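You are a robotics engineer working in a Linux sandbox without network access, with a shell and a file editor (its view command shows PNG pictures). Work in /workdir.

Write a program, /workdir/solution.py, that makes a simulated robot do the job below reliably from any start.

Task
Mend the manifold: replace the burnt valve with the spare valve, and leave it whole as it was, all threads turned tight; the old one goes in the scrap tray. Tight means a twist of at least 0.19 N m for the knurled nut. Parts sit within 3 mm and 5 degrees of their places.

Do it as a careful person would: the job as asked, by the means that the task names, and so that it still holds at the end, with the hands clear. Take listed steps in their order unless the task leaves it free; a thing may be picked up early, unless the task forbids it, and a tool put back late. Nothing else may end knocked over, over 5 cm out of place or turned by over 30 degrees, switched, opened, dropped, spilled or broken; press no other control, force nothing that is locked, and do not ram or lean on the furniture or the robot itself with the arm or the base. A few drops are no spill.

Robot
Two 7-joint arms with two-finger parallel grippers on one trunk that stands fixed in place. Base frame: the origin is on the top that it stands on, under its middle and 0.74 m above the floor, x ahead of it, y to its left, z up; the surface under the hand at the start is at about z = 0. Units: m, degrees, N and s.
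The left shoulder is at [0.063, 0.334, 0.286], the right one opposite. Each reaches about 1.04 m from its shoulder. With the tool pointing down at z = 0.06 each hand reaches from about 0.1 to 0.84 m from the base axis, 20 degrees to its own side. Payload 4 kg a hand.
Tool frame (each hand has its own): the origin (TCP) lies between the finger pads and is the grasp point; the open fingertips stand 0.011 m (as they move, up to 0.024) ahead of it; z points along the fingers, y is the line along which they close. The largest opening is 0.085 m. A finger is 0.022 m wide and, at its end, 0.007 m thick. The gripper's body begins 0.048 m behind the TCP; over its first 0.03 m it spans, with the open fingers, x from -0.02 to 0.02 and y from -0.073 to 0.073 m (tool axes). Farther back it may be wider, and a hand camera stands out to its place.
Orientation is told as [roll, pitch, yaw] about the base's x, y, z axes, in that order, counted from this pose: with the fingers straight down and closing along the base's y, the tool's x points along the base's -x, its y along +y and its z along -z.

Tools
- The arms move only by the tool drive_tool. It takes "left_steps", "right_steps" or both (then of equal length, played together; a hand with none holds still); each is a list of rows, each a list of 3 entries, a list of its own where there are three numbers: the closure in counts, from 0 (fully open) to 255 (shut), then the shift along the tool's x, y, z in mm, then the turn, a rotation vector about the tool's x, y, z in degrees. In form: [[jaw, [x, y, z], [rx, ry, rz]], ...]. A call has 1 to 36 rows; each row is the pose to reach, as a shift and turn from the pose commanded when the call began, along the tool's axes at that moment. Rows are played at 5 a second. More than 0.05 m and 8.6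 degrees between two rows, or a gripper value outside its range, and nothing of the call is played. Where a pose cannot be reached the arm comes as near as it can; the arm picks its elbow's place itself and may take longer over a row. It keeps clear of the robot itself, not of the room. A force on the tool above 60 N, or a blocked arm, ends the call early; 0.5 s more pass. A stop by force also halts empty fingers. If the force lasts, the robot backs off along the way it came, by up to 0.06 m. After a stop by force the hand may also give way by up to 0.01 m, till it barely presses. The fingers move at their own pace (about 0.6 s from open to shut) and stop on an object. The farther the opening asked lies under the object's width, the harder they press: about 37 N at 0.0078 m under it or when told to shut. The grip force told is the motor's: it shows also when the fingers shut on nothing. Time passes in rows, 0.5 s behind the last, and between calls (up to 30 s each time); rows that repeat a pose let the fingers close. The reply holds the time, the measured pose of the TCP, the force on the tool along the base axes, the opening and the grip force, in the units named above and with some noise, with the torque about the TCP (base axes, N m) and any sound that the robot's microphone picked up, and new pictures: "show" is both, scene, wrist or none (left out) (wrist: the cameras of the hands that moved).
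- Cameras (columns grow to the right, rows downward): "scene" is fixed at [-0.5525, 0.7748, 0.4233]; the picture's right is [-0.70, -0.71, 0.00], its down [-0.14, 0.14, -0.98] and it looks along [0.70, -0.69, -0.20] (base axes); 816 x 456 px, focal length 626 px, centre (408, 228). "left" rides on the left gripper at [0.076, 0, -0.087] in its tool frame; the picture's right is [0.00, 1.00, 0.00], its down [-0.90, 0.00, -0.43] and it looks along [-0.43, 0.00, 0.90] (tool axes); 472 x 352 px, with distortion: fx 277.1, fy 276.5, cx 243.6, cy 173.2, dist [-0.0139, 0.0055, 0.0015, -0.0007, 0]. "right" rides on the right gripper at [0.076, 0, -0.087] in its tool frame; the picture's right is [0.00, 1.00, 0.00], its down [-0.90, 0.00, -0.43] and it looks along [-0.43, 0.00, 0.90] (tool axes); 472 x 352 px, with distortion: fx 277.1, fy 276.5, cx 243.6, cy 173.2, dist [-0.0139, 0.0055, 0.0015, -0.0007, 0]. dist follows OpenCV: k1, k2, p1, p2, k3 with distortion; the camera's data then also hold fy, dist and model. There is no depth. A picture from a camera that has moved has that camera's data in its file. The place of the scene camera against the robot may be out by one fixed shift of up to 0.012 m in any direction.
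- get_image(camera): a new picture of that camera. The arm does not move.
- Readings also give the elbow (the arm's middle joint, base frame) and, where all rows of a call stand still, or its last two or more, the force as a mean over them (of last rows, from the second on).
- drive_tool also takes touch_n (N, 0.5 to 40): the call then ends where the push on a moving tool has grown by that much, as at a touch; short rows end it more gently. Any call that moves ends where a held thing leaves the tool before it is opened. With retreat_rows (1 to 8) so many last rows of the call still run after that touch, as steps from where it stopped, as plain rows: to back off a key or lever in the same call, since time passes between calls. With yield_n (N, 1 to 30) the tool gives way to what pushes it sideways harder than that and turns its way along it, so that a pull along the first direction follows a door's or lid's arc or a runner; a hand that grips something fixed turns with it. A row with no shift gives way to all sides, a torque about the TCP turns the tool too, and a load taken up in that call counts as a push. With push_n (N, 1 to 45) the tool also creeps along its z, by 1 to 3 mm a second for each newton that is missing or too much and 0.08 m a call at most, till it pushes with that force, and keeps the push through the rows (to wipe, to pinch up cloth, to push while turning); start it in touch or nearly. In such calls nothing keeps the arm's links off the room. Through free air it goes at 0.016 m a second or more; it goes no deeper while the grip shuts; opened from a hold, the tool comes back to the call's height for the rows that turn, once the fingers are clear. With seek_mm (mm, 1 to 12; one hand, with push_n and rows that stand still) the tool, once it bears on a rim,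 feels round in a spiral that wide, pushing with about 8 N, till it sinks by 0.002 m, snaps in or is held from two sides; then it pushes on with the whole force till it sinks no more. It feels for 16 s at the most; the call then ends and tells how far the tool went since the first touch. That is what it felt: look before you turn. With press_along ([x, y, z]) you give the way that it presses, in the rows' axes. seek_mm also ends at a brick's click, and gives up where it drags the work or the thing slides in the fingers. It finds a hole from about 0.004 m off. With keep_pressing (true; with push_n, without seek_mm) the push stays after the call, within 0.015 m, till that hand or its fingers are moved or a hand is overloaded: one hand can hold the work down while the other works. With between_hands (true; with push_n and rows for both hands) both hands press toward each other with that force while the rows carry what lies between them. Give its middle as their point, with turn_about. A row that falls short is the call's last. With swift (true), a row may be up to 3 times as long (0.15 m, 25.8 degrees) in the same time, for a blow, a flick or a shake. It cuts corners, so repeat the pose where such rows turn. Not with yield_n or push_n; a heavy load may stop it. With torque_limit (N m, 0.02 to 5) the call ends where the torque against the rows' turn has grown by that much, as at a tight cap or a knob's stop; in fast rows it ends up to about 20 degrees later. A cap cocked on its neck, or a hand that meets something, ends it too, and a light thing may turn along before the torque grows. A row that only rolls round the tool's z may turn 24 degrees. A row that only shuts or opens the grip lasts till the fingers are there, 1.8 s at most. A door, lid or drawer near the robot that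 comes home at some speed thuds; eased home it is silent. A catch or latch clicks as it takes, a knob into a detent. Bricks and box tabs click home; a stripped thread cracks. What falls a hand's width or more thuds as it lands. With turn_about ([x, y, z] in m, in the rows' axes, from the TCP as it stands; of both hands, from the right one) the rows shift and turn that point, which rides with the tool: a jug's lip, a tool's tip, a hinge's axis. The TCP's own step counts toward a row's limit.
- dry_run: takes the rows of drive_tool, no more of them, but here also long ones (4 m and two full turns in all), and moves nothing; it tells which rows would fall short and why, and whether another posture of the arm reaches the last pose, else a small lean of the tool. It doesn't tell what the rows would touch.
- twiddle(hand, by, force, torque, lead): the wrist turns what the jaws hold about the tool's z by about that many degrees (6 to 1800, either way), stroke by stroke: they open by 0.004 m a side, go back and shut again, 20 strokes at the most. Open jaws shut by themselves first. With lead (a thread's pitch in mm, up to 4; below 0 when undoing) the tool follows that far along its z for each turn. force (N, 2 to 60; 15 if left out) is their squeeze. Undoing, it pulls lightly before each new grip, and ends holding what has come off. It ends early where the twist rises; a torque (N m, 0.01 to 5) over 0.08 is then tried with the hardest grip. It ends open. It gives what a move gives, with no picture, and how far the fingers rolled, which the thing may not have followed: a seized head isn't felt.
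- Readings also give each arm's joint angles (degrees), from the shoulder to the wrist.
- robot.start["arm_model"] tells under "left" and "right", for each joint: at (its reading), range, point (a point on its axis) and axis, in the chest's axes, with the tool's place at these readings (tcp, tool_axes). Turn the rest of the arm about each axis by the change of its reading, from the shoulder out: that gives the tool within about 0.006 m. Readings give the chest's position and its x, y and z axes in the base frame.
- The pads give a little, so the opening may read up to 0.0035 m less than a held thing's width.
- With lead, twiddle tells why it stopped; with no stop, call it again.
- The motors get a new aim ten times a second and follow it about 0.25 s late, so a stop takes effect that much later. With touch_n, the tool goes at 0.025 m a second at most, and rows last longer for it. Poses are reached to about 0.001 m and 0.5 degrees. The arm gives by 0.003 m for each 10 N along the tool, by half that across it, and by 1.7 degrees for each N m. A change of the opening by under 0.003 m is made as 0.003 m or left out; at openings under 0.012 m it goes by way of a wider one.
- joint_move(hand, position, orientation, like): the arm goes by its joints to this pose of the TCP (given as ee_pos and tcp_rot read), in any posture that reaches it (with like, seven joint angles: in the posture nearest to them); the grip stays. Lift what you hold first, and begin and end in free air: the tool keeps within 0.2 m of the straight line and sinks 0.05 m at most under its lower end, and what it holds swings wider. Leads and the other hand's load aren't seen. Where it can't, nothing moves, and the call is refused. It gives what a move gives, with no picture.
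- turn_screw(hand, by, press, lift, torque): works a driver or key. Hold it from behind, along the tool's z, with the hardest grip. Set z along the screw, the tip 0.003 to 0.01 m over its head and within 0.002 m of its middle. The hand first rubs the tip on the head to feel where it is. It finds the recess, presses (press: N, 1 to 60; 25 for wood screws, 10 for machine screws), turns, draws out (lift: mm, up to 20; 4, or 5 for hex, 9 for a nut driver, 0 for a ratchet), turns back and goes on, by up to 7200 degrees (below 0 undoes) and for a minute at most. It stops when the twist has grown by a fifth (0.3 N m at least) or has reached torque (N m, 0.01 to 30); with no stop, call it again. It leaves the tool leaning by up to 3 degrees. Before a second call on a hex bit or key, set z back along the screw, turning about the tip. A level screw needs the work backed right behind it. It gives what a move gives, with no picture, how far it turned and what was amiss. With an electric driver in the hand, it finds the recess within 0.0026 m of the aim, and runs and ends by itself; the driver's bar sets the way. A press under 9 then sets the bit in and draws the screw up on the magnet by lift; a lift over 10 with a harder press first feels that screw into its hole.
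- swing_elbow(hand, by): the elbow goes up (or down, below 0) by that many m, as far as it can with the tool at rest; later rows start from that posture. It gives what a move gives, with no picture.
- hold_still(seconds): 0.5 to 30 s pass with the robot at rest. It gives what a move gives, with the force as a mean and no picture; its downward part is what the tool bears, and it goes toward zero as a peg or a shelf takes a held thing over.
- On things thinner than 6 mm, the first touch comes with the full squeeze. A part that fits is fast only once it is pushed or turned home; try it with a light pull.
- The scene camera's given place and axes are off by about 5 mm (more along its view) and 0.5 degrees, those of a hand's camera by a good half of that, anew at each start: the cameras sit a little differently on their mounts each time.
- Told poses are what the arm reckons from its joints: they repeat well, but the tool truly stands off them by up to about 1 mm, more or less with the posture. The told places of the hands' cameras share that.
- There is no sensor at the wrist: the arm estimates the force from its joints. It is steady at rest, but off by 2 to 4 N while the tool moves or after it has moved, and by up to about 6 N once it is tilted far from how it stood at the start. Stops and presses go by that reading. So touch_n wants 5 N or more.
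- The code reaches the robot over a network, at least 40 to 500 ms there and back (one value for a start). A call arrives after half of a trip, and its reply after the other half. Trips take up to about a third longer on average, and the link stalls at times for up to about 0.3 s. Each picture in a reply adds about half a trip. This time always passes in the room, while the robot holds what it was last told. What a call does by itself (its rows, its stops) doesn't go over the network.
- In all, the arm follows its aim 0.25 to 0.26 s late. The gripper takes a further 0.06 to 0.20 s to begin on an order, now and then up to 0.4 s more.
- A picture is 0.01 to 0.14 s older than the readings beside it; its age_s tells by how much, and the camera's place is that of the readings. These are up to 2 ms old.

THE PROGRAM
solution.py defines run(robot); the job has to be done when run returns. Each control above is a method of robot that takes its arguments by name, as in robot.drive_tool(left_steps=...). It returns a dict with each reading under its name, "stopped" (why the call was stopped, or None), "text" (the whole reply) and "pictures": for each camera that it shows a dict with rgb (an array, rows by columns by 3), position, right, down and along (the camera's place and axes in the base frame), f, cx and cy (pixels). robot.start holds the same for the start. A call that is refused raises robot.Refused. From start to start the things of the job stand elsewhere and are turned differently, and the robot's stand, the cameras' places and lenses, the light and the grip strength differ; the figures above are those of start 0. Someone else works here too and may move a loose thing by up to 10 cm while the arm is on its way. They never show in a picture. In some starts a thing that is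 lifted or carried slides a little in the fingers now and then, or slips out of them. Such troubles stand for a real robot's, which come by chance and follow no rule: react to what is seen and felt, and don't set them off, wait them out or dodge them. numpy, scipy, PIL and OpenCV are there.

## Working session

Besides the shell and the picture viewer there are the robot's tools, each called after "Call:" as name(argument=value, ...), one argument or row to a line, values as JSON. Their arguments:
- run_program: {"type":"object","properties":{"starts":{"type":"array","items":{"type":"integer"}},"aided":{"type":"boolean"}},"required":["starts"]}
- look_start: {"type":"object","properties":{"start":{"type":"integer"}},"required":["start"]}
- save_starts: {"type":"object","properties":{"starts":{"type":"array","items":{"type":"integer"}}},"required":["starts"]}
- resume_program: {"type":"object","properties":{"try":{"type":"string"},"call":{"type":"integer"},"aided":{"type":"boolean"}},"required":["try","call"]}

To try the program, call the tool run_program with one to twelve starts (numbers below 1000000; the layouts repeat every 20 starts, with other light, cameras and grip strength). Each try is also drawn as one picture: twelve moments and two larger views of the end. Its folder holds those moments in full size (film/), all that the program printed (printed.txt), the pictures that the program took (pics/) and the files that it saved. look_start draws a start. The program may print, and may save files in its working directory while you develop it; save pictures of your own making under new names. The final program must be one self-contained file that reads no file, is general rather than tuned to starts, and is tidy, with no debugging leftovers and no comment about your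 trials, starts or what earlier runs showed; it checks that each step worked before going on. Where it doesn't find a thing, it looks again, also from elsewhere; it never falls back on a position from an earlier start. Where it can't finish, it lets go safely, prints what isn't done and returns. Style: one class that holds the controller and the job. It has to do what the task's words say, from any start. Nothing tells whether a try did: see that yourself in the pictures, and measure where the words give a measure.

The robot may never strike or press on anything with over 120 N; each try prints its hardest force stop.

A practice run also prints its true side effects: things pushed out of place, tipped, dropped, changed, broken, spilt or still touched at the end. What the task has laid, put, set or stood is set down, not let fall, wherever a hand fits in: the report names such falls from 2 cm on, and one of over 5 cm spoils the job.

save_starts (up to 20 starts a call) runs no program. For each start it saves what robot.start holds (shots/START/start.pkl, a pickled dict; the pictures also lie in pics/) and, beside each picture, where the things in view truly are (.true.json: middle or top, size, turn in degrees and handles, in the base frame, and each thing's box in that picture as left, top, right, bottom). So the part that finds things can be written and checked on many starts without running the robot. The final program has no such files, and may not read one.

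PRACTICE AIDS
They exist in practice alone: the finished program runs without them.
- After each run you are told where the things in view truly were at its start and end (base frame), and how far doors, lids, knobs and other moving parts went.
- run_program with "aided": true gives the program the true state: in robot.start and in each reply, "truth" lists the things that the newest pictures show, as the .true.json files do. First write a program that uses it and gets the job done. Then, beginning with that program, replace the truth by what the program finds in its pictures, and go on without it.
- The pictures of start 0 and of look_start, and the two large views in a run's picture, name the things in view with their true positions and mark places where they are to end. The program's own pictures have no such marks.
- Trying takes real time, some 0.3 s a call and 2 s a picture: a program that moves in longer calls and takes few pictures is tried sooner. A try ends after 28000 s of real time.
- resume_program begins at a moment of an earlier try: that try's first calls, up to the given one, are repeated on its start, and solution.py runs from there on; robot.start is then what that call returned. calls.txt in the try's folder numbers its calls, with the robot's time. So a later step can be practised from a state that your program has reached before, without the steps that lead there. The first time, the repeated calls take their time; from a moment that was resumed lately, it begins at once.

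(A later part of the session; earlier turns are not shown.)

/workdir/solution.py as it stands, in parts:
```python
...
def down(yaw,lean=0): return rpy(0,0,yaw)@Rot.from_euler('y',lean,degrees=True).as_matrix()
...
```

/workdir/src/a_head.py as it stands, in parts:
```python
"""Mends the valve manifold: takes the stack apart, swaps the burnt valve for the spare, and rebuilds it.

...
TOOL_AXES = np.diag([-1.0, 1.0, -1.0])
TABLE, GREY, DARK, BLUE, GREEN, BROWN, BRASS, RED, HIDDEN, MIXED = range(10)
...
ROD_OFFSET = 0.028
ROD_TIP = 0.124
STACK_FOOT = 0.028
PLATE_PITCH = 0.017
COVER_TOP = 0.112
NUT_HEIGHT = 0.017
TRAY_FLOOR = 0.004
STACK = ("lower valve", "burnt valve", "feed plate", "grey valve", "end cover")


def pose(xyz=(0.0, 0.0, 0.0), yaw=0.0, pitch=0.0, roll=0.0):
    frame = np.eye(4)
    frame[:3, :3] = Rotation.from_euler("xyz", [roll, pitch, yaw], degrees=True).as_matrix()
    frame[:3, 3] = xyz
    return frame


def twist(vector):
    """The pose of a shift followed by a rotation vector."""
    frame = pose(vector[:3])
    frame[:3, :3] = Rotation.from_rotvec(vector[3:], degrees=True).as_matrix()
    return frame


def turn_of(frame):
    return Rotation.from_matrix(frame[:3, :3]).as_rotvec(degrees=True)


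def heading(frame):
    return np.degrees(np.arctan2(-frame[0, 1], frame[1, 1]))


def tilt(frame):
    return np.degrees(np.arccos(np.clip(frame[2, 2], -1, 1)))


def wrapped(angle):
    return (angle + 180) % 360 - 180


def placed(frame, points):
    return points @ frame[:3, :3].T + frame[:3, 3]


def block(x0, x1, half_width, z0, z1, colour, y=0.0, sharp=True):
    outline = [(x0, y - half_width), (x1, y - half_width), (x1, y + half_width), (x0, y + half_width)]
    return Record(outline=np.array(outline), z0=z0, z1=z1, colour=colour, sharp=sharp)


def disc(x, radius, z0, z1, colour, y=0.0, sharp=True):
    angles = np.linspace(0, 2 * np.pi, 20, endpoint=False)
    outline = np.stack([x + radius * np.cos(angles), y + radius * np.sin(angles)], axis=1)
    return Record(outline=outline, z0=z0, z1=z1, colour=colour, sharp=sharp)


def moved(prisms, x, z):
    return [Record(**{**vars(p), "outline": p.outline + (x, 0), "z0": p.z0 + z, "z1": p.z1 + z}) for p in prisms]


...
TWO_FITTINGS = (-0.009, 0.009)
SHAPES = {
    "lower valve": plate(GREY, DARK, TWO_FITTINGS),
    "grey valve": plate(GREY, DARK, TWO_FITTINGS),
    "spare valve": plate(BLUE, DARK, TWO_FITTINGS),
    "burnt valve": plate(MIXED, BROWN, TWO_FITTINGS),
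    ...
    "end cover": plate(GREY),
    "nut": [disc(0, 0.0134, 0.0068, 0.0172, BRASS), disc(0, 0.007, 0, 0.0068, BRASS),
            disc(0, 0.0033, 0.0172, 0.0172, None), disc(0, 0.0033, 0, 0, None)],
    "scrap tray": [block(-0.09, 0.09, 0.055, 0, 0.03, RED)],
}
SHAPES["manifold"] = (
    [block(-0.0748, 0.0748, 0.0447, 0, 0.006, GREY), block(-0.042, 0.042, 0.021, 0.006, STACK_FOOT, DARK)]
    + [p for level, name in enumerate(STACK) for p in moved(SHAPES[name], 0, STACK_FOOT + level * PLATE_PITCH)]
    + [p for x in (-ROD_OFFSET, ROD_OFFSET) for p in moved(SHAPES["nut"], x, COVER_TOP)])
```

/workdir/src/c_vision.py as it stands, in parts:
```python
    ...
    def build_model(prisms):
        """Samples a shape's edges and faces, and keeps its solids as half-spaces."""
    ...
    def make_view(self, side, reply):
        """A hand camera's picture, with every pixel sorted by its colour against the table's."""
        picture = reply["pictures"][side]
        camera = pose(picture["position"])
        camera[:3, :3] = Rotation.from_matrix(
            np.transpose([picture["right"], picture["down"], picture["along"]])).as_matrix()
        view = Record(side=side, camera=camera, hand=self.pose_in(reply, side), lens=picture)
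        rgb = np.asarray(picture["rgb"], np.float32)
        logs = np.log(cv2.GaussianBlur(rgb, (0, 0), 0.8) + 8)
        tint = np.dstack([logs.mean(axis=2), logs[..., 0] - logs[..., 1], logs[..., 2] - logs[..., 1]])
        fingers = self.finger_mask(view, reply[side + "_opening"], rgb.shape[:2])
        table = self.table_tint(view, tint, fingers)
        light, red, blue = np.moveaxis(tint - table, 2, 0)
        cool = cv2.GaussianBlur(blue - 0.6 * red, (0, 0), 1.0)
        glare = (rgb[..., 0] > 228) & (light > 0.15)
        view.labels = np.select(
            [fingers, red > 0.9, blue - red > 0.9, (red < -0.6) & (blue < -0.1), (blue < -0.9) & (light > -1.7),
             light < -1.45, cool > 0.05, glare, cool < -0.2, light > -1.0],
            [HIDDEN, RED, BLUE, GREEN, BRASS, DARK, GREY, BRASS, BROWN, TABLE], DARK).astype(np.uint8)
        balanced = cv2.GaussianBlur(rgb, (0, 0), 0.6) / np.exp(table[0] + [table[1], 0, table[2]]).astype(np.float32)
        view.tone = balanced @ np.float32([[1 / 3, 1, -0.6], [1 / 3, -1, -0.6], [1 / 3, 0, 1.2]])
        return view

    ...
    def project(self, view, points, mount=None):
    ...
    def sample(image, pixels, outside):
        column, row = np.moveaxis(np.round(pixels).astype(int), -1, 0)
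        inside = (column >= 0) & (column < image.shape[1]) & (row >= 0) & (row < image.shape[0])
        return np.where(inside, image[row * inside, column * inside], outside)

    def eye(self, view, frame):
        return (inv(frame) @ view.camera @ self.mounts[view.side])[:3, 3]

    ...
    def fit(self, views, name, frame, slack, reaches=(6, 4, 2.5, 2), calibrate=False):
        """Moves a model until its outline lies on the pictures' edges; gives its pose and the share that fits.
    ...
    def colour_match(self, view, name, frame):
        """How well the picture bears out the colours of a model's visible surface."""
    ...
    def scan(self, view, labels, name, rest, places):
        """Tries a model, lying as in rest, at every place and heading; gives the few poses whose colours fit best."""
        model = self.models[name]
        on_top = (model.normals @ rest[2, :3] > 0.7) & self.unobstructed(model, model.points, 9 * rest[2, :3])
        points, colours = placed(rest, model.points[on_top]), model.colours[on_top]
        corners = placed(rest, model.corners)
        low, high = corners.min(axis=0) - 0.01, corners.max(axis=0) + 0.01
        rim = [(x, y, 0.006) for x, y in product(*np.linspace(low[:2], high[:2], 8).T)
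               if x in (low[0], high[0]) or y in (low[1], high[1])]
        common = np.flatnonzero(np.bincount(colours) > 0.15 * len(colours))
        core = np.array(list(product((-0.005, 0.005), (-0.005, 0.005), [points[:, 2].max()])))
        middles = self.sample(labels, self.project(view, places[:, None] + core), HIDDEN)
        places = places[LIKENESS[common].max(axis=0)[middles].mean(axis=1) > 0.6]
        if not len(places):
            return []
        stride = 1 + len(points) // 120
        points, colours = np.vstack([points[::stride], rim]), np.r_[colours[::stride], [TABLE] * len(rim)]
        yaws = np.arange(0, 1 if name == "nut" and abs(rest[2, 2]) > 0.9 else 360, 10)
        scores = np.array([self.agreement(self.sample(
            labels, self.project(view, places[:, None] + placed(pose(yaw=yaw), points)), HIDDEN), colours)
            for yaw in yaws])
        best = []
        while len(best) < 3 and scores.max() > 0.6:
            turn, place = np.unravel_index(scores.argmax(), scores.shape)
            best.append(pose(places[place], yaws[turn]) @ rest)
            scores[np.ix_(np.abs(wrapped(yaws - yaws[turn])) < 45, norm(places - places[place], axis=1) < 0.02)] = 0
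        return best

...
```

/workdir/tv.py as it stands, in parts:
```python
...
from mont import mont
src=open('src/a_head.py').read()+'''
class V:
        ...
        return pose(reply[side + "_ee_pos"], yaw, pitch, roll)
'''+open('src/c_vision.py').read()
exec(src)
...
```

```bash
cd /workdir; df -h . | tail -1; python3 - <<'EOF'
s=open('src/a_head.py').read()
s=s.replace('''STACK = ("lower valve", "burnt valve", "feed plate", "grey valve", "end cover")
''','''STACK = ("lower valve", "burnt valve", "feed plate", "grey valve", "end cover")
NUTS = {"first nut": ROD_OFFSET, "second nut": -ROD_OFFSET}
THREAD_PITCH = 0.001
THREAD_START = 0.118    # where a nut's underside rests on the rod before it is turned
TIGHT = 0.35            # N m, with a good margin over the twist asked for

SHOULDERS = {"left": np.array([0.06, 0.33, 0.286]), "right": np.array([0.06, -0.33, 0.286])}
WRIST = 0.31            # from the TCP back to the wrist's centre
FINGERTIP = 0.0225      # from the TCP to the tips of the fingers while they hold a part
CARRY = 0.18            # the TCP's height over the table's things
HIGH = 0.36             # and over anything tall
STROKE = 240
CELL = 0.004
GRID_X, GRID_Y = np.arange(-0.1, 0.8, CELL), np.arange(-0.85, 0.85, CELL)
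POSTS = [("right", 0.28, -0.6, 90), ("left", 0.28, 0.2, 90), ("left", 0.28, 0.06, 90), ("left", 0.28, -0.12, 90),
         ("left", 0.26, -0.28, 90), ("left", 0.46, -0.1, 150), ("left", 0.46, 0.3, 180), ("left", 0.3, 0.1, 230),
         ("right", 0.46, -0.5, 150), ("right", 0.36, -0.3, 270), ("left", 0.3, 0.55, 90)]
''')
s=s.replace('''    "nut": [disc(0, 0.0134, 0.0068, 0.0172, BRASS), disc(0, 0.007, 0, 0.0068, BRASS),
            disc(0, 0.0033, 0.0172, 0.0172, None), disc(0, 0.0033, 0, 0, None)],
''','''    "first nut": NUT,
    "second nut": NUT,
''').replace('''SHAPES = {''','''NUT = [disc(0, 0.0134, 0.0068, NUT_HEIGHT, BRASS), disc(0, 0.007, 0, 0.0068, BRASS),
       disc(0, 0.0033, NUT_HEIGHT, NUT_HEIGHT, None), disc(0, 0.0033, 0, 0, None)]
SHAPES = {''').replace('''for x in (-ROD_OFFSET, ROD_OFFSET) for p in moved(SHAPES["nut"], x, COVER_TOP)''','''for x in NUTS.values() for p in moved(NUT, x, COVER_TOP)''')
s=s.replace("block(-0.0748, 0.0748, 0.0447, 0, 0.006, GREY), block(-0.042, 0.042, 0.021, 0.006, STACK_FOOT, DARK)","block(-0.0745, 0.0745, 0.0445, 0, 0.008, GREY), block(-0.042, 0.042, 0.021, 0.008, STACK_FOOT, DARK)")
s=s.replace('''def block(''','''def raised(frame, by):
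    return pose((0, 0, by)) @ frame


def backed(hand, height):
    """A hand's pose drawn back along its fingers until the TCP is at that height."""
    return hand @ pose((0, 0, (height - hand[2, 3]) / hand[2, 2]))


def apart(first, second):
    """The distance and the angle between two poses."""
    return norm(first[:3, 3] - second[:3, 3]), norm(turn_of(inv(first) @ second))


def block(''',1)
open('src/a_head.py','w').write(s)
s=open('src/c_vision.py').read()
s=s.replace('name == "nut" and','name in NUTS and')
s=s.replace('''        points, colours = placed(rest, model.points[on_top]), model.colours[on_top]
        corners = placed(rest, model.corners)
''','''        corners = placed(rest, model.corners)
        on_top &= placed(rest, model.points)[:, 2] > corners[:, 2].max() - 0.04
        points, colours = placed(rest, model.points[on_top]), model.colours[on_top]
''')
s=s.replace("light > -1.0],","light > -0.8],")
open('src/c_vision.py','w').write(s)
EOF
cat > src/b_motion.py <<'EOF'


class ManifoldMender:
    """The controller and the job. A step that goes amiss raises RuntimeError and is then tried anew."""

    def __init__(self, robot):
        self.robot = robot
        self.reply = robot.start
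        self.side = "left"
        self.aims = {side: self.pose_in(robot.start, side) for side in SHOULDERS}
        self.jaws = {side: 0 for side in SHOULDERS}
        self.mounts = {side: np.eye(4) for side in SHOULDERS}
        self.tints = {}
        self.models = {name: self.build_model(prisms) for name, prisms in SHAPES.items()}
        self.cells = np.stack(np.meshgrid(GRID_X, GRID_Y, [0.0], indexing="ij"), axis=-1)[:, :, 0]
        self.ground = np.zeros(self.cells.shape[:2], bool)
        self.places = {}
        self.seats = {}
        self.held = None
        self.grip = None
        self.flip = 0

    # ------------------------------------------------------------------ moving an arm

    @staticmethod
    def pose_in(reply, side):
        roll, pitch, yaw = reply[side + "_tcp_rot"]
        return pose(reply[side + "_ee_pos"], yaw, pitch, roll)

    @property
    def hand(self):
        return self.pose_in(self.reply, self.side)

    @property
    def aim(self):
        return self.aims[self.side]

    @property
    def opening(self):
        return self.reply[self.side + "_opening"]

    @staticmethod
    def jaw_for(opening):
        return round(float(np.interp(opening, (0, 0.0184, 0.0312, 0.0524, 0.0684, 0.0853), (255, 200, 160, 100, 50, 0))))

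    @staticmethod
    def middle_yaw(side, hand):
        """The hand's heading at which the last joint is in the middle of its range."""
        outward = hand[..., :3, 3] + WRIST * hand[..., :3, 2] - SHOULDERS[side]
        return 180 + np.degrees(np.arctan2(outward[..., 1], outward[..., 0]))

    def path(self, start, end, step=0.04, turn=8.0):
        """Poses along a straight way, on which the hand turns through its range and never across its stop."""
        middles = [self.middle_yaw(self.side, frame) for frame in (start, end)]
        yaws = np.array([middle + wrapped(heading(frame) - middle) for middle, frame in zip(middles, (start, end))])
        leans = np.array([turn_of(pose(yaw=-yaw) @ frame) for yaw, frame in zip(yaws, (start, end))])
        places = np.array([start[:3, 3], end[:3, 3]])
        angle = abs(yaws[1] - yaws[0]) + norm(leans[1] - leans[0])
        count = int(np.ceil(max(norm(places[1] - places[0]) / step, angle / turn, 1)))
        mixes = [np.array([1 - share, share]) for share in np.arange(1, count + 1) / count]
        return [pose(mix @ places, mix @ yaws) @ twist(np.r_[0, 0, 0, mix @ leans]) for mix in mixes]

    def rows(self, frames, jaws=None):
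        rows, turn = [], np.zeros(3)
        for frame, jaw in zip(frames, jaws or [self.jaws[self.side]] * len(frames)):
            change = inv(self.aim) @ frame
            previous, turn = turn, turn_of(change)
            if norm(turn - previous) > 180:
                turn = turn * (1 - 360 / norm(turn))
            rows.append([jaw, (TOOL_AXES @ change[:3, 3] * 1000).tolist(), (TOOL_AXES @ turn).tolist()])
        return rows

    def drive(self, frames, jaws=None, **options):
        """Plays poses in one call and keeps track of the pose commanded; tells whether a touch ended it."""
        start, end = self.aim, frames[-1].copy()
        rows = self.rows(frames, jaws)
        self.reply = self.robot.drive_tool(**{self.side + "_steps": rows}, **options)
        self.jaws[self.side] = rows[-1][0]
        stop = self.reply["stopped"] or ""
        touched = "row's line" in stop
        if touched:
            way = end[:3, 3] - start[:3, 3]
            end[:3, 3] = start[:3, 3] + way * ((self.hand - start)[:3, 3] @ way) / (way @ way + 1e-12)
        self.aims[self.side] = self.hand if (stop and not touched) or "push_n" in options else end
        if self.held and (self.opening < 0.012 or "left the tool" in stop):
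            name, self.held = self.held, None
            self.places[name] = self.hand @ self.grip
            raise RuntimeError(f"the {name} slipped out of the fingers")
        if stop and not options.keys() & {"touch_n", "push_n"}:
            raise RuntimeError("the arm was stopped: " + stop)
        return bool(stop)

    def move(self, target, step=0.04):
        """Goes straight to a pose through free air."""
        for _ in range(3):
            frames = self.path(self.aim, target, step)
            for first in range(0, len(frames), 30):
                self.drive(frames[first:first + 30])
            distance, angle = apart(self.hand, target)
            if distance < 0.0017 and angle < 1:
                return
            self.aims[self.side] = self.hand
        if distance > 0.004 or angle > 2:
            raise RuntimeError("the hand did not get where it was sent")

    def feel_to(self, target, force, step=0.004):
        """Goes straight towards a pose until something is touched; tells whether anything was."""
        return self.drive(self.path(self.aim, target, step)[:36], touch_n=force)

    def open_to(self, opening):
        self.held = None
        self.drive([self.aim], [self.jaw_for(opening)])

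    def close_on(self, name, width):
        self.drive([self.aim], [255])
        if not -0.004 < self.opening - width < 0.002:
            raise RuntimeError(f"the fingers did not close on the {name}")
        self.held, self.grip = name, inv(self.hand) @ self.places[name]

    def rise(self):
        if self.aim[2, 3] < CARRY - 0.002:
            self.move(backed(self.aim, CARRY), 0.015 if self.held else 0.03)

    def travel(self, target):
        """Goes to a pose at carrying height or above: straight if the way is clear, else over everything."""
        self.rise()
        way = np.array(self.path(self.aim, target, 0.02, 15))
        room = self.clearance(way, self.hand_points(self.opening, self.held), self.obstacles(self.held))
        if room.min() < min(0.012, room[0], room[-1]) or room.min() == 0:
            self.move(backed(self.aim, max(HIGH, self.aim[2, 3])))
            self.move(backed(target, max(HIGH, target[2, 3])))
        self.move(target)

    def reaches(self, *targets):
        """Whether the working arm can go through these poses from where it is."""
        stations = [self.aim, *targets]
        frames = [frame for start, end in zip(stations, targets) for frame in self.path(start, end, 0.15, 30)]
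        return "every row is in reach" in self.robot.dry_run(**{self.side + "_steps": self.rows(frames)})["text"]

    @staticmethod
    def rest_pose(side):
        return next(pose((x, y, HIGH), yaw) for owner, x, y, yaw in POSTS if owner == side)

    def use(self, side):
        """Makes an arm the working one, after the other has gone out of the way."""
        if side != self.side:
            self.travel(self.rest_pose(self.side))
            self.side = side

    def unfold_arms(self):
        """Lifts both hands and brings the arms into their plain posture, elbows up."""
        for self.side in ("left", "right"):
            if self.aim[2, 3] < HIGH + 0.02:
                self.drive(self.path(self.aim, backed(self.aim, HIGH + 0.02)))
        for self.side in ("right", "left"):
            rest = self.rest_pose(self.side)
            middle = self.middle_yaw(self.side, rest)
            last = wrapped(middle - heading(rest)) * (1 if self.side == "left" else -1)
            self.reply = self.robot.joint_move(hand=self.side, position=rest[:3, 3].tolist(),
                                               orientation=[0, 0, heading(rest)],
                                               like=[180 - middle, 0, 0, 90, 0, 90, last])
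            self.aims[self.side] = self.hand

EOF
cat > src/d_find.py <<'EOF'

    # ------------------------------------------------------------------ finding things

    def look(self):
        """Takes a picture with the working hand at rest, and notes the bare table that it shows."""
        self.drive([self.aim], show="wrist")
        view = self.make_view(self.side, self.reply)
        bare = cv2.erode(np.uint8(view.labels == TABLE), np.ones((3, 3), np.uint8))
        _, patches, sizes, _ = cv2.connectedComponentsWithStats(bare)
        bare = (bare > 0) & (sizes[patches, cv2.CC_STAT_AREA] > 3000)
        self.ground |= self.sample(bare, self.project(view, self.cells), False)
        return view

    def without_others(self, view, name):
        """The view with every other known thing blanked out."""
        labels = view.labels.copy()
        things = {**self.places, **({self.held: view.hand @ self.grip} if self.held else {})}
        for other, frame in things.items():
            if other not in (name, "scrap tray") and not (other in self.seats and self.on_rods(other)):
                for corners in self.solid_corners(other, frame):
                    hull = cv2.convexHull(np.round(self.project(view, corners)).astype(np.int32))
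                    cv2.fillConvexPoly(labels, hull, HIDDEN)
                    cv2.polylines(labels, [hull], True, HIDDEN, 3)
        return Record(**{**vars(view), "labels": labels})

    @staticmethod
    def solid_corners(name, frame):
        return [placed(frame, np.array([(*xy, z) for xy in prism.outline for z in (prism.z0, prism.z1)]))
                for prism in SHAPES[name] if prism.z1 - prism.z0 > 0.002]

    def locate(self, view, name, around=None, radius=0.13):
        """The best sighting of a thing that lies on the table, or None."""
        view = self.without_others(view, name)
        allowed = cv2.distanceTransform(np.uint8(~self.ground), cv2.DIST_L2, 5) * CELL < 0.085
        if around is not None:
            allowed &= norm(self.cells[..., :2] - around[:2, 3], axis=2) < radius
        slack = (0.006, 0.006, 0, 0, 0, 0 if name in NUTS else 8)
        sightings = [self.refine(view, name, frame, slack)
                     for frame in self.scan(view, view.labels, name, np.eye(4), self.cells[allowed])]
        sightings = [seen for seen in sightings if seen.edges > 0.6 and seen.colours > 0.65]
        best = max(sightings, key=lambda seen: seen.edges + seen.colours, default=None)
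        known = self.places.get(name)
        if best and known is not None and name in ("end cover", "scrap tray"):
            if abs(wrapped(heading(best.frame) - heading(known))) > 90:
                best.frame = best.frame @ pose(yaw=180)
        return best

    def post_views(self):
        """Pictures from one high place after another, all over the table."""
        for side, x, y, yaw in POSTS:
            post = pose((x, y, HIGH), yaw)
            if apart(self.aims[side], post)[0] < 0.01:
                working, self.side = self.side, side
                view = self.look()
                self.side = working
                yield view
                continue
            self.use(side)
            self.rise()
            if self.reaches(post):
                self.travel(post)
                yield self.look()

    def survey(self):
        """Finds the manifold, the tray and the spare valve, and maps the free table."""
        sightings = {name: [] for name in ("manifold", "scrap tray", "spare valve")}
        for count, view in enumerate(self.post_views(), 1):
            for name, found in sightings.items():
                found += filter(None, [self.locate(view, name)])
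            if count >= 5 and all(sightings.values()):
                break
        for name, found in sightings.items():
            if not found:
                raise RuntimeError(f"the {name} was not found")
            self.places[name] = max(found, key=lambda seen: seen.edges + seen.colours).frame
            self.claim_ground(name)
        self.use("left")

    def claim_ground(self, name):
        """Counts the table under and just around a known thing as table."""
        corners = self.models[name].corners
        local = placed(inv(self.places[name]), self.cells)
        self.ground |= ((local > corners.min(axis=0) - 0.02) & (local < corners.max(axis=0) + 0.02))[..., :2].all(axis=2)

    def measure_manifold(self):
        """Looks at the manifold from all round, which gives both its exact place and the camera's."""
        rough = self.places["manifold"]
        middle = self.middle_yaw("left", rough)
        views = []
        self.travel(pose((*rough[:2, 3], 0.23), middle - 135))
        for height, yaw in ((0.23, -135), (0.155, -135), (0.155, -45), (0.155, 45), (0.155, 135), (0.23, 45)):
            self.move(pose((*rough[:2, 3], height), middle + yaw))
            views.append(self.look())
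        fits = []
        for turn in (0, 180):
            self.mounts["left"] = np.eye(4)
            frame, edges = self.fit(views, "manifold", rough @ pose(yaw=turn), (0.005, 0.005, 0, 0, 0, 4),
                                    (14, 10, 6, 4, 3, 2, 2), calibrate=True)
            colours = np.mean([self.colour_match(view, "manifold", frame) for view in views])
            fits.append(Record(frame=frame, mount=self.mounts["left"], edges=edges, colours=colours))
        best = max(fits, key=lambda fit: fit.edges + fit.colours)
        if best.edges < 0.65:
            self.mounts["left"] = np.eye(4)
            raise RuntimeError("the manifold could not be measured")
        self.places["manifold"], self.mounts["left"] = best.frame, best.mount
        self.flip = 0 if abs(wrapped(heading(best.frame) - middle)) < 120 else 180
        self.seats = {name: raised(best.frame, STACK_FOOT + level * PLATE_PITCH) for level, name in enumerate(STACK)}
        self.seats.update({name: best.frame @ pose((x, 0, COVER_TOP)) for name, x in NUTS.items()})
        self.places.update(self.seats)
        self.seats["spare valve"] = self.seats["burnt valve"]

    def on_rods(self, name):
        frame = self.places[name]
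        return name != self.held and norm((frame - self.seats[name])[:2, 3]) < 0.003 and frame[2, 3] > STACK_FOOT - 0.004

    def see_on_rods(self, name):
        """Looks down on the manifold; gives the pose of a part that is uppermost on the rods, or None."""
        seat = self.seats[name]
        self.travel(backed(seat @ pose(yaw=self.flip), CARRY))
        view = self.look()
        slack = (0.001, 0.001, 0.004, 0, 0, 0) if name in NUTS else (0.001, 0.001, 0.004, 1, 1, 1)
        heights = np.arange(0, ROD_TIP - seat[2, 3], 0.006)
        best = max((self.refine(view, name, raised(seat, height), slack) for height in heights),
                   key=lambda seen: seen.edges + seen.colours)
        good = best.edges > 0.65 and best.colours > 0.6 and norm((best.frame - seat)[:2, 3]) < 0.003
        return best.frame if good else None

    def search(self, name):
        """Looks for a part that is not where it was: on the rods, near its last place, then everywhere."""
        last = self.places[name]
        self.rise()
        if name in self.seats and norm((last - self.seats[name])[:2, 3]) < 0.03:
            frame = self.see_on_rods(name)
            if frame is not None:
                self.places[name] = frame
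                return
        seen = self.locate(self.look(), name)
        views = self.post_views()
        while not seen:
            view = next(views, None)
            if view is None:
                raise RuntimeError(f"the {name} was not found")
            seen = self.locate(view, name)
        self.places[name] = seen.frame

    def still_there(self, name):
        """Looks at a loose thing again and notes its pose; tells whether it has stayed put."""
        known = self.places[name]
        seen = self.locate(self.look(), name, known)
        if not seen:
            self.search(name)
            return False
        self.places[name] = seen.frame
        distance, angle = apart(known, seen.frame)
        return distance < 0.003 and (angle < 2 or name in NUTS)

    def measure_grip(self):
        """Sees how the held part sits in the fingers, since it may have slid."""
        view = self.look()
        best = None
        for dz, pitch, dx in product((0, -0.006, -0.012), (0, -8, 8), (0, -0.007, 0.007)):
            start = view.hand @ pose((dx, 0, dz)) @ self.grip @ pose(pitch=pitch)
            seen = self.refine(view, self.held, start, (0.004, 0.0005, 0.004, 0.3, 5, 0.3))
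            best = seen if best is None or seen.edges > best.edges + 0.02 else best
            if best.edges > 0.9:
                break
        if best.edges < 0.65:
            raise RuntimeError(f"the {self.held} sits askew in the fingers")
        self.grip = inv(view.hand) @ best.frame

    # ------------------------------------------------------------------ room for the hand

    def obstacles(self, *ignored):
        """For each height that things have, a map of the distance to what is at least that high."""
        heights = np.where(cv2.morphologyEx(np.uint8(self.ground), cv2.MORPH_CLOSE, np.ones((3, 3))), 0, 0.29)
        for name, frame in self.places.items():
            if name not in ignored and not (name in self.seats and self.on_rods(name)):
                for corners in self.solid_corners(name, frame):
                    patch = np.zeros(heights.shape, np.uint8)
                    cv2.fillConvexPoly(patch, cv2.convexHull(self.cell_of(corners)[:, ::-1].astype(np.int32)), 1)
                    heights = np.maximum(heights, patch * np.ceil(corners[:, 2].max() / CELL) * CELL)
        levels = np.unique(heights)
        maps = [cv2.distanceTransform(np.uint8(heights < level), cv2.DIST_L2, 5) * CELL for level in levels]
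        return Record(levels=levels, maps=np.array(maps + [np.ones_like(maps[0])]))

    def cell_of(self, points):
        cells = np.round((points[..., :2] - (GRID_X[0], GRID_Y[0])) / CELL).astype(int)
        return np.clip(cells, 0, np.array(self.ground.shape) - 1)

    def clearance(self, frames, points, obstacles):
        """For each pose, how far sideways the points riding on it stay from anything as high as they are."""
        points = np.einsum("nij,kj->nki", frames[:, :3, :3], points) + frames[:, None, :3, 3]
        level = np.searchsorted(obstacles.levels, np.maximum(points[..., 2] - 0.003, 0.001))
        cells = self.cell_of(points)
        return obstacles.maps[level, cells[..., 0], cells[..., 1]].min(axis=1)

    def hand_points(self, opening, held=None):
        """Points on the outside of the fingers, the gripper, its camera and what it holds."""
        half = opening / 2
        profile = np.interp(np.linspace(0, 3, 10), range(4), (-0.023 + (half + 0.008) * 1j, 0.01 + (half + 0.018) * 1j,
                                                              0.048 + 0.072j, 0.078 + 0.072j))
        points = [(x, sign * spot.imag, spot.real) for spot in profile for x in (-0.013, 0.013) for sign in (-1, 1)]
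        points += product((-0.02, 0.02), np.linspace(-0.06, 0.06, 7), [0.048])
        points += product(np.linspace(-0.11, -0.03, 5), np.linspace(-0.04, 0.04, 5), (0.072, 0.13))
        points += [(0.046 * np.cos(a), 0.046 * np.sin(a), z) for a in np.arange(12) * np.pi / 6 for z in (0.08, 0.17, 0.26)]
        if held:
            points += list(placed(self.grip, self.footprint(held, 0)))
        return np.array(points)

    def footprint(self, name, margin):
        corners = self.models[name].corners
        low, high = corners.min(axis=0) - margin, corners.max(axis=0) + margin
        return np.array(list(product(*(np.linspace(low[i], high[i], 2 + int((high - low)[i] / 0.015)) for i in (0, 1)), [0])))

    def in_range(self, side, hands):
        """A quick test of which hand poses lie within an arm's length and its last joint's range."""
        stretch = norm(hands[:, :3, 3] + WRIST * hands[:, :3, 2] - SHOULDERS[side], axis=1)
        yaws = np.degrees(np.arctan2(-hands[:, 0, 1], hands[:, 1, 1]))
        return (stretch > 0.245) & (stretch < 0.715) & (np.abs(wrapped(yaws - self.middle_yaw(side, hands))) < 152)

    def first_reachable(self, hands, tries=8):
        """The index of the first hand pose that the working arm can come down to, or None."""
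        refused = []
        self.rise()
        for index, hand in enumerate(hands):
            if any(distance < 0.04 and angle < 4 for distance, angle in (apart(hand, other) for other in refused)):
                continue
            if self.reaches(backed(hand, CARRY), raised(hand, -0.003)):
                return index
            refused.append(hand)
            if len(refused) == tries:
                break
        return None

    def plain_hold(self, name):
        """The hand's pose in a part's frame for the grip with which it is fitted."""
        return pose((0, 0, FINGERTIP + 0.004), self.flip)

    def plan_grasp(self, name):
        """Chooses the arm, and gives the hand's pose in the part's frame, for picking a loose part up."""
        frame, obstacles = self.places[name], self.obstacles(name, *(["scrap tray"] if self.in_tray(name) else []))
        points = self.hand_points(self.gap_for(name))
        if name in NUTS:
            turns = heading(self.places["manifold"]) - heading(frame) + np.array(sorted(range(-150, 181, 30), key=abs))
            shifts = [0]
        else:
            turns, shifts = (self.flip, self.flip + 180), (0, 0.02, -0.02)
        for needed, (side, leans) in product((0.008, 0.001), (("left", (0, 12, -12)), ("right", (0, 12, -12)),
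                                                              ("left", (22, -22, 30, -30, 42)),
                                                              ("right", (22, -22, 30, -30, 42)))):
            holds = np.array([pose((shift, 0, 0.004 + 0.011 * abs(np.sin(np.radians(lean)))), turn, lean)
                              @ pose((0, 0, FINGERTIP)) for lean, shift, turn in product(leans, shifts, turns)])
            hands = frame @ holds
            room = np.min([self.clearance(hands @ pose((0, 0, back)), points, obstacles) for back in (0, 0.05, 0.1, 0.15)], axis=0)
            usable = self.in_range(side, hands) & (room >= needed)
            if usable.any():
                self.use(side)
                index = self.first_reachable(hands[usable], 12)
                if index is not None:
                    return holds[usable][index]
        raise RuntimeError(f"the {name} lies where no hand can get at it")

    def plan_spot(self):
        """A free place near the manifold for the held part, where the left hand can take it up plainly."""
        name, manifold = self.held, self.places["manifold"]
        obstacles = self.obstacles(name)
        places = self.cells[::3, ::3][self.ground[::3, ::3]]
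        places = places[norm(places - manifold[:3, 3], axis=1) < 0.42]
        turns = np.repeat(np.arange(-120, 121, 30), len(places))
        spots = np.repeat([pose(yaw=heading(manifold) + turn) for turn in range(-120, 121, 30)], len(places), axis=0)
        spots[:, :3, 3] = np.tile(places, (9, 1))
        grip = self.grip @ pose(yaw=-heading(self.grip) + self.flip) if name in NUTS else self.grip
        hands, later = spots @ inv(grip), spots @ self.plain_hold(name)
        stretch = norm(spots[:, :2, 3] - SHOULDERS["left"][:2], axis=1)
        usable = self.in_range(self.side, hands) & self.in_range("left", later) & (stretch > 0.27) & (stretch < 0.67)
        spots, hands, later, turns = spots[usable], hands[usable], later[usable], turns[usable]
        points = self.hand_points(self.gap_for(name))
        room = np.min([self.clearance(spots, self.footprint(name, 0.02), obstacles),
                       self.clearance(later, points, obstacles), self.clearance(hands, points, obstacles),
                       self.clearance(hands @ pose((0, 0, 0.1)), points, obstacles)], axis=0)
        cost = norm(spots[:, :3, 3] - manifold[:3, 3], axis=1) + 0.0005 * np.abs(turns) - 8 * np.minimum(room, 0.025)
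        order = [index for index in np.argsort(cost) if room[index] > 0.008]
        index = self.first_reachable(hands[order], 15)
        if index is None:
            raise RuntimeError(f"there is no room to set the {name} down")
        return spots[order[index]] @ inv(grip) @ self.grip
EOF
cat > src/e_job.py <<'EOF'

    # ------------------------------------------------------------------ picking up and setting down

    @staticmethod
    def width_of(name):
        return 0.027 if name in NUTS else 0.042

    def gap_for(self, name):
        return self.width_of(name) + 0.016

    def in_tray(self, name):
        """Whether a part lies wholly inside the tray."""
        corners = placed(inv(self.places["scrap tray"]) @ self.places[name], self.models[name].corners)
        return (np.abs(corners[:, :2]) < (0.09, 0.055)).all() and corners[:, 2].min() < 0.012

    def pick_up(self, name):
        """Takes a loose part off the table, once it has been seen to lie still from near."""
        for _ in range(8):
            planned = self.places[name]
            hold = self.plan_grasp(name)
            self.jaws[self.side] = self.jaw_for(self.gap_for(name))
            self.travel(backed(planned @ hold, CARRY))
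            if not self.still_there(name):
                continue
            hand = self.grasp_pose(name, planned, hold)
            self.move(hand @ pose((0, 0, 0.045)))
            if not self.still_there(name):
                continue
            hand = self.grasp_pose(name, planned, hold)
            self.move(hand @ pose((0, 0, 0.025)))
            if self.feel_to(hand, 12, 0.005) and self.hand[2, 3] > hand[2, 3] + 0.003:
                raise RuntimeError(f"the fingers met something on their way to the {name}")
            self.close_on(name, self.width_of(name))
            self.rise()
            self.measure_grip()
            return
        raise RuntimeError(f"the {name} does not lie still")

    def grasp_pose(self, name, planned, hold):
        """The planned hold on a part as it was last seen."""
        if name in NUTS:
            self.places[name] = pose(self.places[name][:3, 3]) @ pose(-planned[:3, 3]) @ planned
        return self.places[name] @ hold

    def fetch(self, name):
        """Gets a loose part into the left hand with the plain grip, moving it to a better place first if need be."""
        for _ in range(4):
            self.pick_up(name)
            sideways = norm(self.grip[:2, 3])
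            turned = name not in NUTS and abs(wrapped(heading(self.grip) - self.flip)) > 90
            if self.side == "left" and sideways < 0.004 and tilt(self.grip) < 7 and not turned:
                return
            self.park()
        raise RuntimeError(f"the {name} could not be gripped squarely")

    def set_down(self, spot, lean=np.eye(4)):
        """Lowers the held part until the surface bears it, lets go and sees where it lies."""
        name = self.held
        self.travel(backed(spot @ lean @ inv(self.grip), CARRY))
        self.move(spot @ lean @ inv(self.grip) @ pose((0, 0, 0.04)))
        self.measure_grip()
        hand = spot @ lean @ inv(self.grip)
        self.move(hand @ pose((0, 0, 0.03)))
        for force in (6, 10):
            self.feel_to(hand @ pose((0, 0, -0.005)), force, 0.005)
            if placed(self.hand @ self.grip, self.models[name].corners)[:, 2].min() < spot[2, 3] + 0.003:
                break
        else:
            raise RuntimeError(f"something is in the way under the {name}")
        self.open_to(self.width_of(name) + 0.011)
        self.places[name] = spot
        self.move(self.aim @ pose((0, 0, 0.06)), 0.02)

    def park(self):
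        name = self.held
        self.set_down(self.plan_spot())
        self.still_there(name)
        self.rise()

    # ------------------------------------------------------------------ nuts

    def nut_hand(self, name, height, turn):
        """The hand on a nut whose underside is at that height, turned from the middle of its range."""
        seat = self.seats[name]
        return pose((*seat[:2, 3], height + FINGERTIP + 0.0045), self.middle_yaw("left", seat) + turn)

    def stroke(self, angle, release=True):
        """Shuts on a nut and turns it clockwise by the angle; with release, opens and turns back."""
        start, count = self.aim, int(np.ceil(abs(angle) / 24))
        sink = THREAD_PITCH * angle / 360
        shares = np.arange(count + 1) / count
        frames = [start @ pose((0, 0, -sink * share), -angle * share) for share in shares]
        jaws = [255] * len(frames)
        if release:
            frames += [frames[-1]] + [start @ pose((0, 0, -sink), -angle * share) for share in shares[::-1]]
            jaws += [255] + [self.jaw_for(0.037)] * len(shares)
        self.drive(frames, jaws)

    def comes_along(self):
        """Pulls lightly on the gripped nut; tells whether it came along, and goes back if it did not."""
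        start, height = self.aim, self.hand[2, 3]
        self.drive(self.path(start, raised(start, 0.0045), 0.002))
        if self.hand[2, 3] > height + 0.0025:
            return True
        self.drive(self.path(self.aim, start, 0.003))
        return False

    def turn_back(self, angle):
        self.open_to(0.037)
        self.drive([self.aim @ pose(yaw=turn) for turn in np.linspace(0, angle, 1 + int(np.ceil(abs(angle) / 24)))[1:]])

    def unscrew(self, name):
        if not self.on_rods(name):
            return
        height = min(self.places[name][2, 3], THREAD_START)
        self.jaws["left"] = self.jaw_for(0.038)
        start = self.nut_hand(name, height, -STROKE / 2)
        self.travel(backed(start, CARRY))
        self.move(start, 0.02)
        for _ in range(int((THREAD_START - height) / THREAD_PITCH * 360 / STROKE - 0.5)):
            self.stroke(-STROKE)
        for _ in range(6):
            self.stroke(-STROKE, release=False)
            self.places[name] = raised(self.seats[name], self.hand[2, 3] - start[2, 3] + height - COVER_TOP)
            self.close_on(name, self.width_of(name))
            if self.comes_along():
                self.rise()
                self.measure_grip()
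                self.park()
                return
            self.turn_back(-STROKE)
        raise RuntimeError(f"the {name} does not come off")

    def screw_on(self, name):
        if not self.on_rods(name):
            self.fetch(name)
            self.start_thread(name)
        height = self.places[name][2, 3]
        self.jaws["left"] = self.jaw_for(0.038)
        start = self.nut_hand(name, height, STROKE / 2)
        if self.aim[2, 3] > CARRY - 0.01:
            self.travel(backed(start, CARRY))
        self.move(start, 0.02)
        for _ in range(int((height - COVER_TOP - 0.0006) / THREAD_PITCH * 360 / STROKE)):
            self.stroke(STROKE)
        self.tighten(name)

    def start_thread(self, name):
        """Sets the held nut on its rod and gives it a first turn; lets go only once the thread holds it."""
        seat = self.seats[name]
        for _ in range(3):
            yaw = self.middle_yaw("left", seat) + STROKE / 2 + heading(self.grip)
            self.enter_rods(pose(seat[:3, 3], yaw), THREAD_START, 7)
            axis, start = pose(seat[:3, 3]), self.aim
            self.drive([axis @ pose((0, 0, -THREAD_PITCH * turn / 360), -turn) @ inv(axis) @ start
                        for turn in np.arange(8, STROKE + 1, 8)])
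            if not self.comes_along():
                self.open_to(0.038)
                self.places[name] = raised(seat, THREAD_START - COVER_TOP - THREAD_PITCH * STROKE / 360)
                return
        raise RuntimeError(f"the {name} does not take the thread")

    def tighten(self, name):
        """Turns a nut home until a second try at the same twist no longer moves it, and sees that it is down."""
        self.places[name] = self.seats[name]
        torque = TIGHT
        for _ in range(6):
            self.move(self.nut_hand(name, COVER_TOP + 0.001, 0), 0.02)
            self.reply = self.robot.twiddle(hand="left", by=540, force=20, torque=torque, lead=THREAD_PITCH * 1000)
            self.aims["left"] = self.hand
            self.jaws["left"] = self.jaw_for(0.039)
            if "rose to the torque" not in (self.reply["stopped"] or ""):
                torque = max(0.26, torque - 0.03)
            elif abs(self.reply["fingers rolled"]) < 20:
                break
        else:
            raise RuntimeError(f"the {name} does not come tight")
        self.confirm_seated(name)

    # ------------------------------------------------------------------ plates

    def enter_rods(self, seat, floor, force):
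        """Lines the held part up over the rod tips and lowers it onto them, at most to the floor height."""
        hover = raised(seat, ROD_TIP + 0.006 - seat[2, 3])
        self.travel(backed(hover @ inv(self.grip), CARRY))
        for attempt in range(4):
            self.move(raised(hover, 0.006) @ inv(self.grip), 0.02)
            self.measure_grip()
            self.move(hover @ inv(self.grip))
            for _ in range(3):
                error = (hover - self.hand @ self.grip)[:3, 3] * (1, 1, 0)
                if norm(error) > 0.0005:
                    self.drive([pose(0.8 * error) @ self.aim])
            self.feel_to(raised(self.aim, floor - 0.004 - hover[2, 3]), force, 0.003)
            if attempt and (self.hand @ self.grip)[2, 3] > ROD_TIP - 0.003:
                self.drive([self.aim] * 3, push_n=8, seek_mm=4)
            if (self.hand @ self.grip)[2, 3] < ROD_TIP - 0.003:
                return
        raise RuntimeError(f"the {self.held} does not go onto the rods")

    def confirm_seated(self, name):
        frame = self.see_on_rods(name)
        if frame is None or abs((frame - self.seats[name])[2, 3]) > 0.003:
            raise RuntimeError(f"the {name} is not down in its place")
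        self.places[name] = self.seats[name]

    def lift_off(self, name):
        """Draws the uppermost plate off the rods."""
        self.use("left")
        self.jaws["left"] = self.jaw_for(self.gap_for(name))
        frame = self.see_on_rods(name)
        if frame is None:
            raise RuntimeError(f"the {name} is not seen on top of the stack")
        seat = self.seats[name]
        self.places[name] = frame if frame[2, 3] > seat[2, 3] + 0.003 else seat
        self.move(self.places[name] @ self.plain_hold(name), 0.02)
        self.close_on(name, self.width_of(name))
        self.rise()
        self.measure_grip()

    def take_off(self, name):
        if self.on_rods(name):
            self.lift_off(name)
            self.park()

    def put_on(self, name):
        seat = self.seats[name]
        if self.on_rods(name):
            if self.places[name][2, 3] < seat[2, 3] + 0.003:
                return self.confirm_seated(name)
            self.lift_off(name)
        else:
            self.fetch(name)
        self.enter_rods(seat, ROD_TIP - 0.008, 12)
        for force in (10, 16, 22):
            gap = (self.hand @ self.grip - seat)[2, 3]
            self.feel_to(raised(self.aim, -gap - 0.005), force, 0.005)
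            if (self.hand @ self.grip - seat)[2, 3] < 0.002:
                break
        self.open_to(self.gap_for(name))
        self.places[name] = seat
        self.confirm_seated(name)

    def sight_tray(self):
        """Finds the tray anew from beside it, where the held part does not hide it."""
        for _ in range(5):
            tray = self.places["scrap tray"]
            posts = np.array([pose((*tray[:2, 3], CARRY + 0.02), yaw) @ pose((-0.02, beside, 0))
                              for yaw in range(0, 360, 20) for beside in (-0.14, 0.14)])
            room = self.clearance(posts, self.hand_points(self.opening, self.held), self.obstacles(self.held))
            posts = sorted(posts[self.in_range(self.side, posts) & (room > 0.015)],
                           key=lambda post: np.dot(apart(post, self.aim), (1, 0.002)))
            post = next((post for post in posts[:10] if self.reaches(post)), None)
            if post is not None:
                self.travel(post)
            if self.still_there("scrap tray") and self.still_there("scrap tray"):
                return
        raise RuntimeError("the scrap tray does not lie still")

    def scrap(self, name):
        if self.in_tray(name):
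            return
        if self.on_rods(name):
            self.lift_off(name)
        else:
            self.pick_up(name)
        self.sight_tray()
        tray = self.places["scrap tray"]
        outward = tray[:3, 3] * (1, 1, 0) - SHOULDERS[self.side] * (1, 1, 0)
        across = np.cross((0, 0, 1), outward / norm(outward))
        options = []
        for lean, (x, y), turn in product((0, 4, 8, 12, 18, 25), ((0, 0), *product((0.01, -0.01), (0.007, -0.007))), (0, 180)):
            spot = tray @ pose((x, y, TRAY_FLOOR), turn) @ pose((0.0105, 0, 0))
            options.append((spot, twist(np.r_[0, 0, 0, lean * across @ spot[:3, :3]])))
        hands = np.array([spot @ lean @ inv(self.grip) for spot, lean in options])
        room = self.clearance(hands, self.hand_points(0.053), self.obstacles(name, "scrap tray"))
        usable = np.flatnonzero(self.in_range(self.side, hands))
        usable = sorted(usable, key=lambda index: room[index] < 0.004)
        index = self.first_reachable(hands[usable], 15)
        if index is None:
            raise RuntimeError("the hand cannot get into the scrap tray")
        self.set_down(*options[usable[index]])
        self.still_there(name)
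        self.rise()
        self.still_there("scrap tray")
        if not self.in_tray(name):
            raise RuntimeError(f"the {name} is not in the scrap tray")

    # ------------------------------------------------------------------ the job

    def make_ready(self, name):
        """Moves a part that the left hand cannot take with the plain grip to where it can."""
        hold = self.plan_grasp(name)
        if self.side != "left" or not np.allclose(hold, self.plain_hold(name), atol=1e-3):
            self.pick_up(name)
            self.park()
        self.use("left")

    def make_safe(self):
        """Sets down whatever is held and draws the open hand back."""
        if self.held:
            self.rise()
            self.park()
        if self.opening < 0.05 and self.aim[2, 3] < CARRY - 0.002:
            self.open_to(max(self.opening + 0.012, 0.05))
        self.rise()

    def attempt(self, action, name):
        """Carries a step out, and after a mishap finds the part again and goes on from there."""
        for count in range(6):
            try:
                if count:
                    self.make_safe()
                    if name in self.places and self.seats:
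                        self.search(name)
                    self.use("left")
                action(*filter(None, [name]))
                return True
            except (RuntimeError, self.robot.Refused) as mishap:
                print(f"Setback: {mishap}.")
        return False

    def run(self):
        above = STACK[:STACK.index("burnt valve"):-1]
        steps = [("unfolding the arms", self.unfold_arms, None), ("finding the things", self.survey, None),
                 ("measuring the manifold", self.measure_manifold, None),
                 ("laying the spare valve ready", self.make_ready, "spare valve")]
        steps += [(f"unscrewing the {name}", self.unscrew, name) for name in NUTS]
        steps += [(f"taking off the {name}", self.take_off, name) for name in above]
        steps += [("scrapping the burnt valve", self.scrap, "burnt valve")]
        steps += [(f"fitting the {name}", self.put_on, name) for name in ("spare valve", *above[::-1])]
        steps += [(f"screwing on the {name}", self.screw_on, name) for name in NUTS]
        while steps and self.attempt(*steps[0][1:]):
            steps.pop(0)
        self.attempt(self.withdraw, None)
        print("Not done: " + ", ".join(step[0] for step in steps) + "." if steps else "The manifold is mended.")

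    def withdraw(self):
        self.make_safe()
        self.move(backed(self.aim, max(self.aim[2, 3], 0.26)))


def run(robot):
    ManifoldMender(robot).run()
EOF
cat > src/z_dev.py <<'EOF'


# ---- development harness
import pickle, time, traceback, functools
class Tap:
    def __init__(s, robot):
        s.r=robot; s.start=robot.start; s.Refused=robot.Refused; s.n=0; s.f=open('log.txt','w'); s.truth=robot.start.get('truth'); s.t=0
        s.log=[('start',None,s.strip(robot.start))]
    def strip(s,r):
        r=dict(r); r['pictures']={k:{a:b for a,b in p.items() if a!='rgb'} for k,p in (r.get('pictures') or {}).items()}; return r
    def say(s,*a): s.f.write(' '.join(map(str,a))+'\n')
    def __getattr__(s,name):
        def call(**k):
            s.n+=1
            try: r=getattr(s.r,name)(**k)
            except s.Refused as e:
                s.log.append((name,k,str(e))); s.say(s.n,name,'REFUSED',e); raise
            s.log.append((name,k,s.strip(r)))
            if r.get('pictures'): s.truth=r.get('truth')
            h=k.get('hand') or ('left' if 'left_steps' in k else 'right')
            opt={a:b for a,b in k.items() if 'steps' not in a and a not in('hand','position','orientation','like')}
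            if name=='dry_run': s.say(s.n,'dry',h,r['text'][:200].replace('\n',' '))
            else:
                s.t=r['time_s']
                ex={a:v for a,v in r.items() if not a.startswith(('left','right','chest','truth','pictures','text','stopped','time_s','stops so'))}
                s.say(s.n,name[:5],h[0],len(k.get(h+'_steps',[])),r['time_s'],r[h+'_ee_pos'],r[h+'_tcp_rot'],'F',r[h+'_contact_force'],'o',r[h+'_opening'],'q',[round(q) for q in r[h+'_joint angles']],opt or '',(r['stopped'] or '')[:110],ex or '')
            return r
        return call
def fmt(T): return '%s y%.1f t%.1f'%(np.round(T[:3,3]*1000,1).tolist(),heading(T),tilt(T))
class Dev(ManifoldMender):
    def true(s,name,T):
        n='knurled nut' if name in NUTS else name
        c=[t for t in (s.robot.truth or []) if t['name']==n and 'centre' in t]
        if not c: return ''
        off={'end cover':0,'feed plate':0.006,'knurled nut':0,'scrap tray':0}.get(n,-0.0105)
        mine=placed(T,np.array([off,0,c[0]['size'][2]/2]))
        t=min(c,key=lambda t:norm(t['centre']-mine))
        return 'ERR %s dyaw %.1f ttilt %s'%(np.round((mine-t['centre'])*1000,1).tolist(),0 if name in NUTS else wrapped(heading(T)-t['yaw']-180),t['tilt'])
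    def locate(s,view,name,*a,**k):
        o=super().locate(view,name,*a,**k)
        s.robot.say('   LOC',name,*( [fmt(o.frame),'e%.2f c%.2f'%(o.edges,o.colours),s.true(name,o.frame)] if o else ['none'])); return o
    def refine(s,*a):
        o=super().refine(*a); s.fits=getattr(s,'fits',[])+[o]; return o
    def best(s):
        o=max(s.fits,key=lambda o:o.edges); return 'n%d e%.2f c%.2f'%(len(s.fits),o.edges,o.colours)
    def measure_grip(s):
        s.fits=[]
        try: super().measure_grip()
        finally:
            if s.fits: s.robot.say('   GRIP',s.held,fmt(s.grip),s.best(),s.true(s.held,s.hand@s.grip))
    def see_on_rods(s,name):
        s.fits=[]; o=super().see_on_rods(name)
        s.robot.say('   RODS',name,'none' if o is None else fmt(inv(s.seats[name])@o),s.best(),'' if o is None else s.true(name,o)); return o
    def measure_manifold(s):
        super().measure_manifold(); s.robot.say('   MANIFOLD',fmt(s.places['manifold']),np.round(s.mounts['left'][:3,3]*1000,1),np.round(turn_of(s.mounts['left']),2))
    def plan_grasp(s,name):
        o=super().plan_grasp(name); s.robot.say('   GRASP',name,s.side,fmt(o)); return o
    def plan_spot(s,*a):
        o=super().plan_spot(*a); s.robot.say('   SPOT',s.held,fmt(o)); return o
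    def attempt(s,action,name):
        s.robot.say('=====',action.__name__,name); return super().attempt(action,name)
_print=print
def run(robot):
    global print
    tap=Tap(robot)
    def print(*a): tap.say('!!!!!',*a); _print(tap.n,tap.t,*[str(x)[:150] for x in a])
    d=Dev(tap)
    try: d.run()
    finally:
        pickle.dump(tap.log,open('calls.pkl','wb')); tap.f.close(); cv2.imwrite('ground.png',np.uint8(d.ground)*255)
EOF
cat > build.sh <<'EOF'
#!/bin/bash
cd /workdir; cat src/a_head.py src/b_motion.py src/c_vision.py src/d_find.py src/e_job.py > final.py
if [ "$1" = final ]; then cp final.py solution.py; else cat final.py src/z_dev.py $2 > solution.py; fi
python3 -c "import solution"
EOF
chmod +x build.sh; ./build.sh; wc -l final.py
```

```text
/dev/vda        252G  2.1G   80G   3% /
1187 final.py
```

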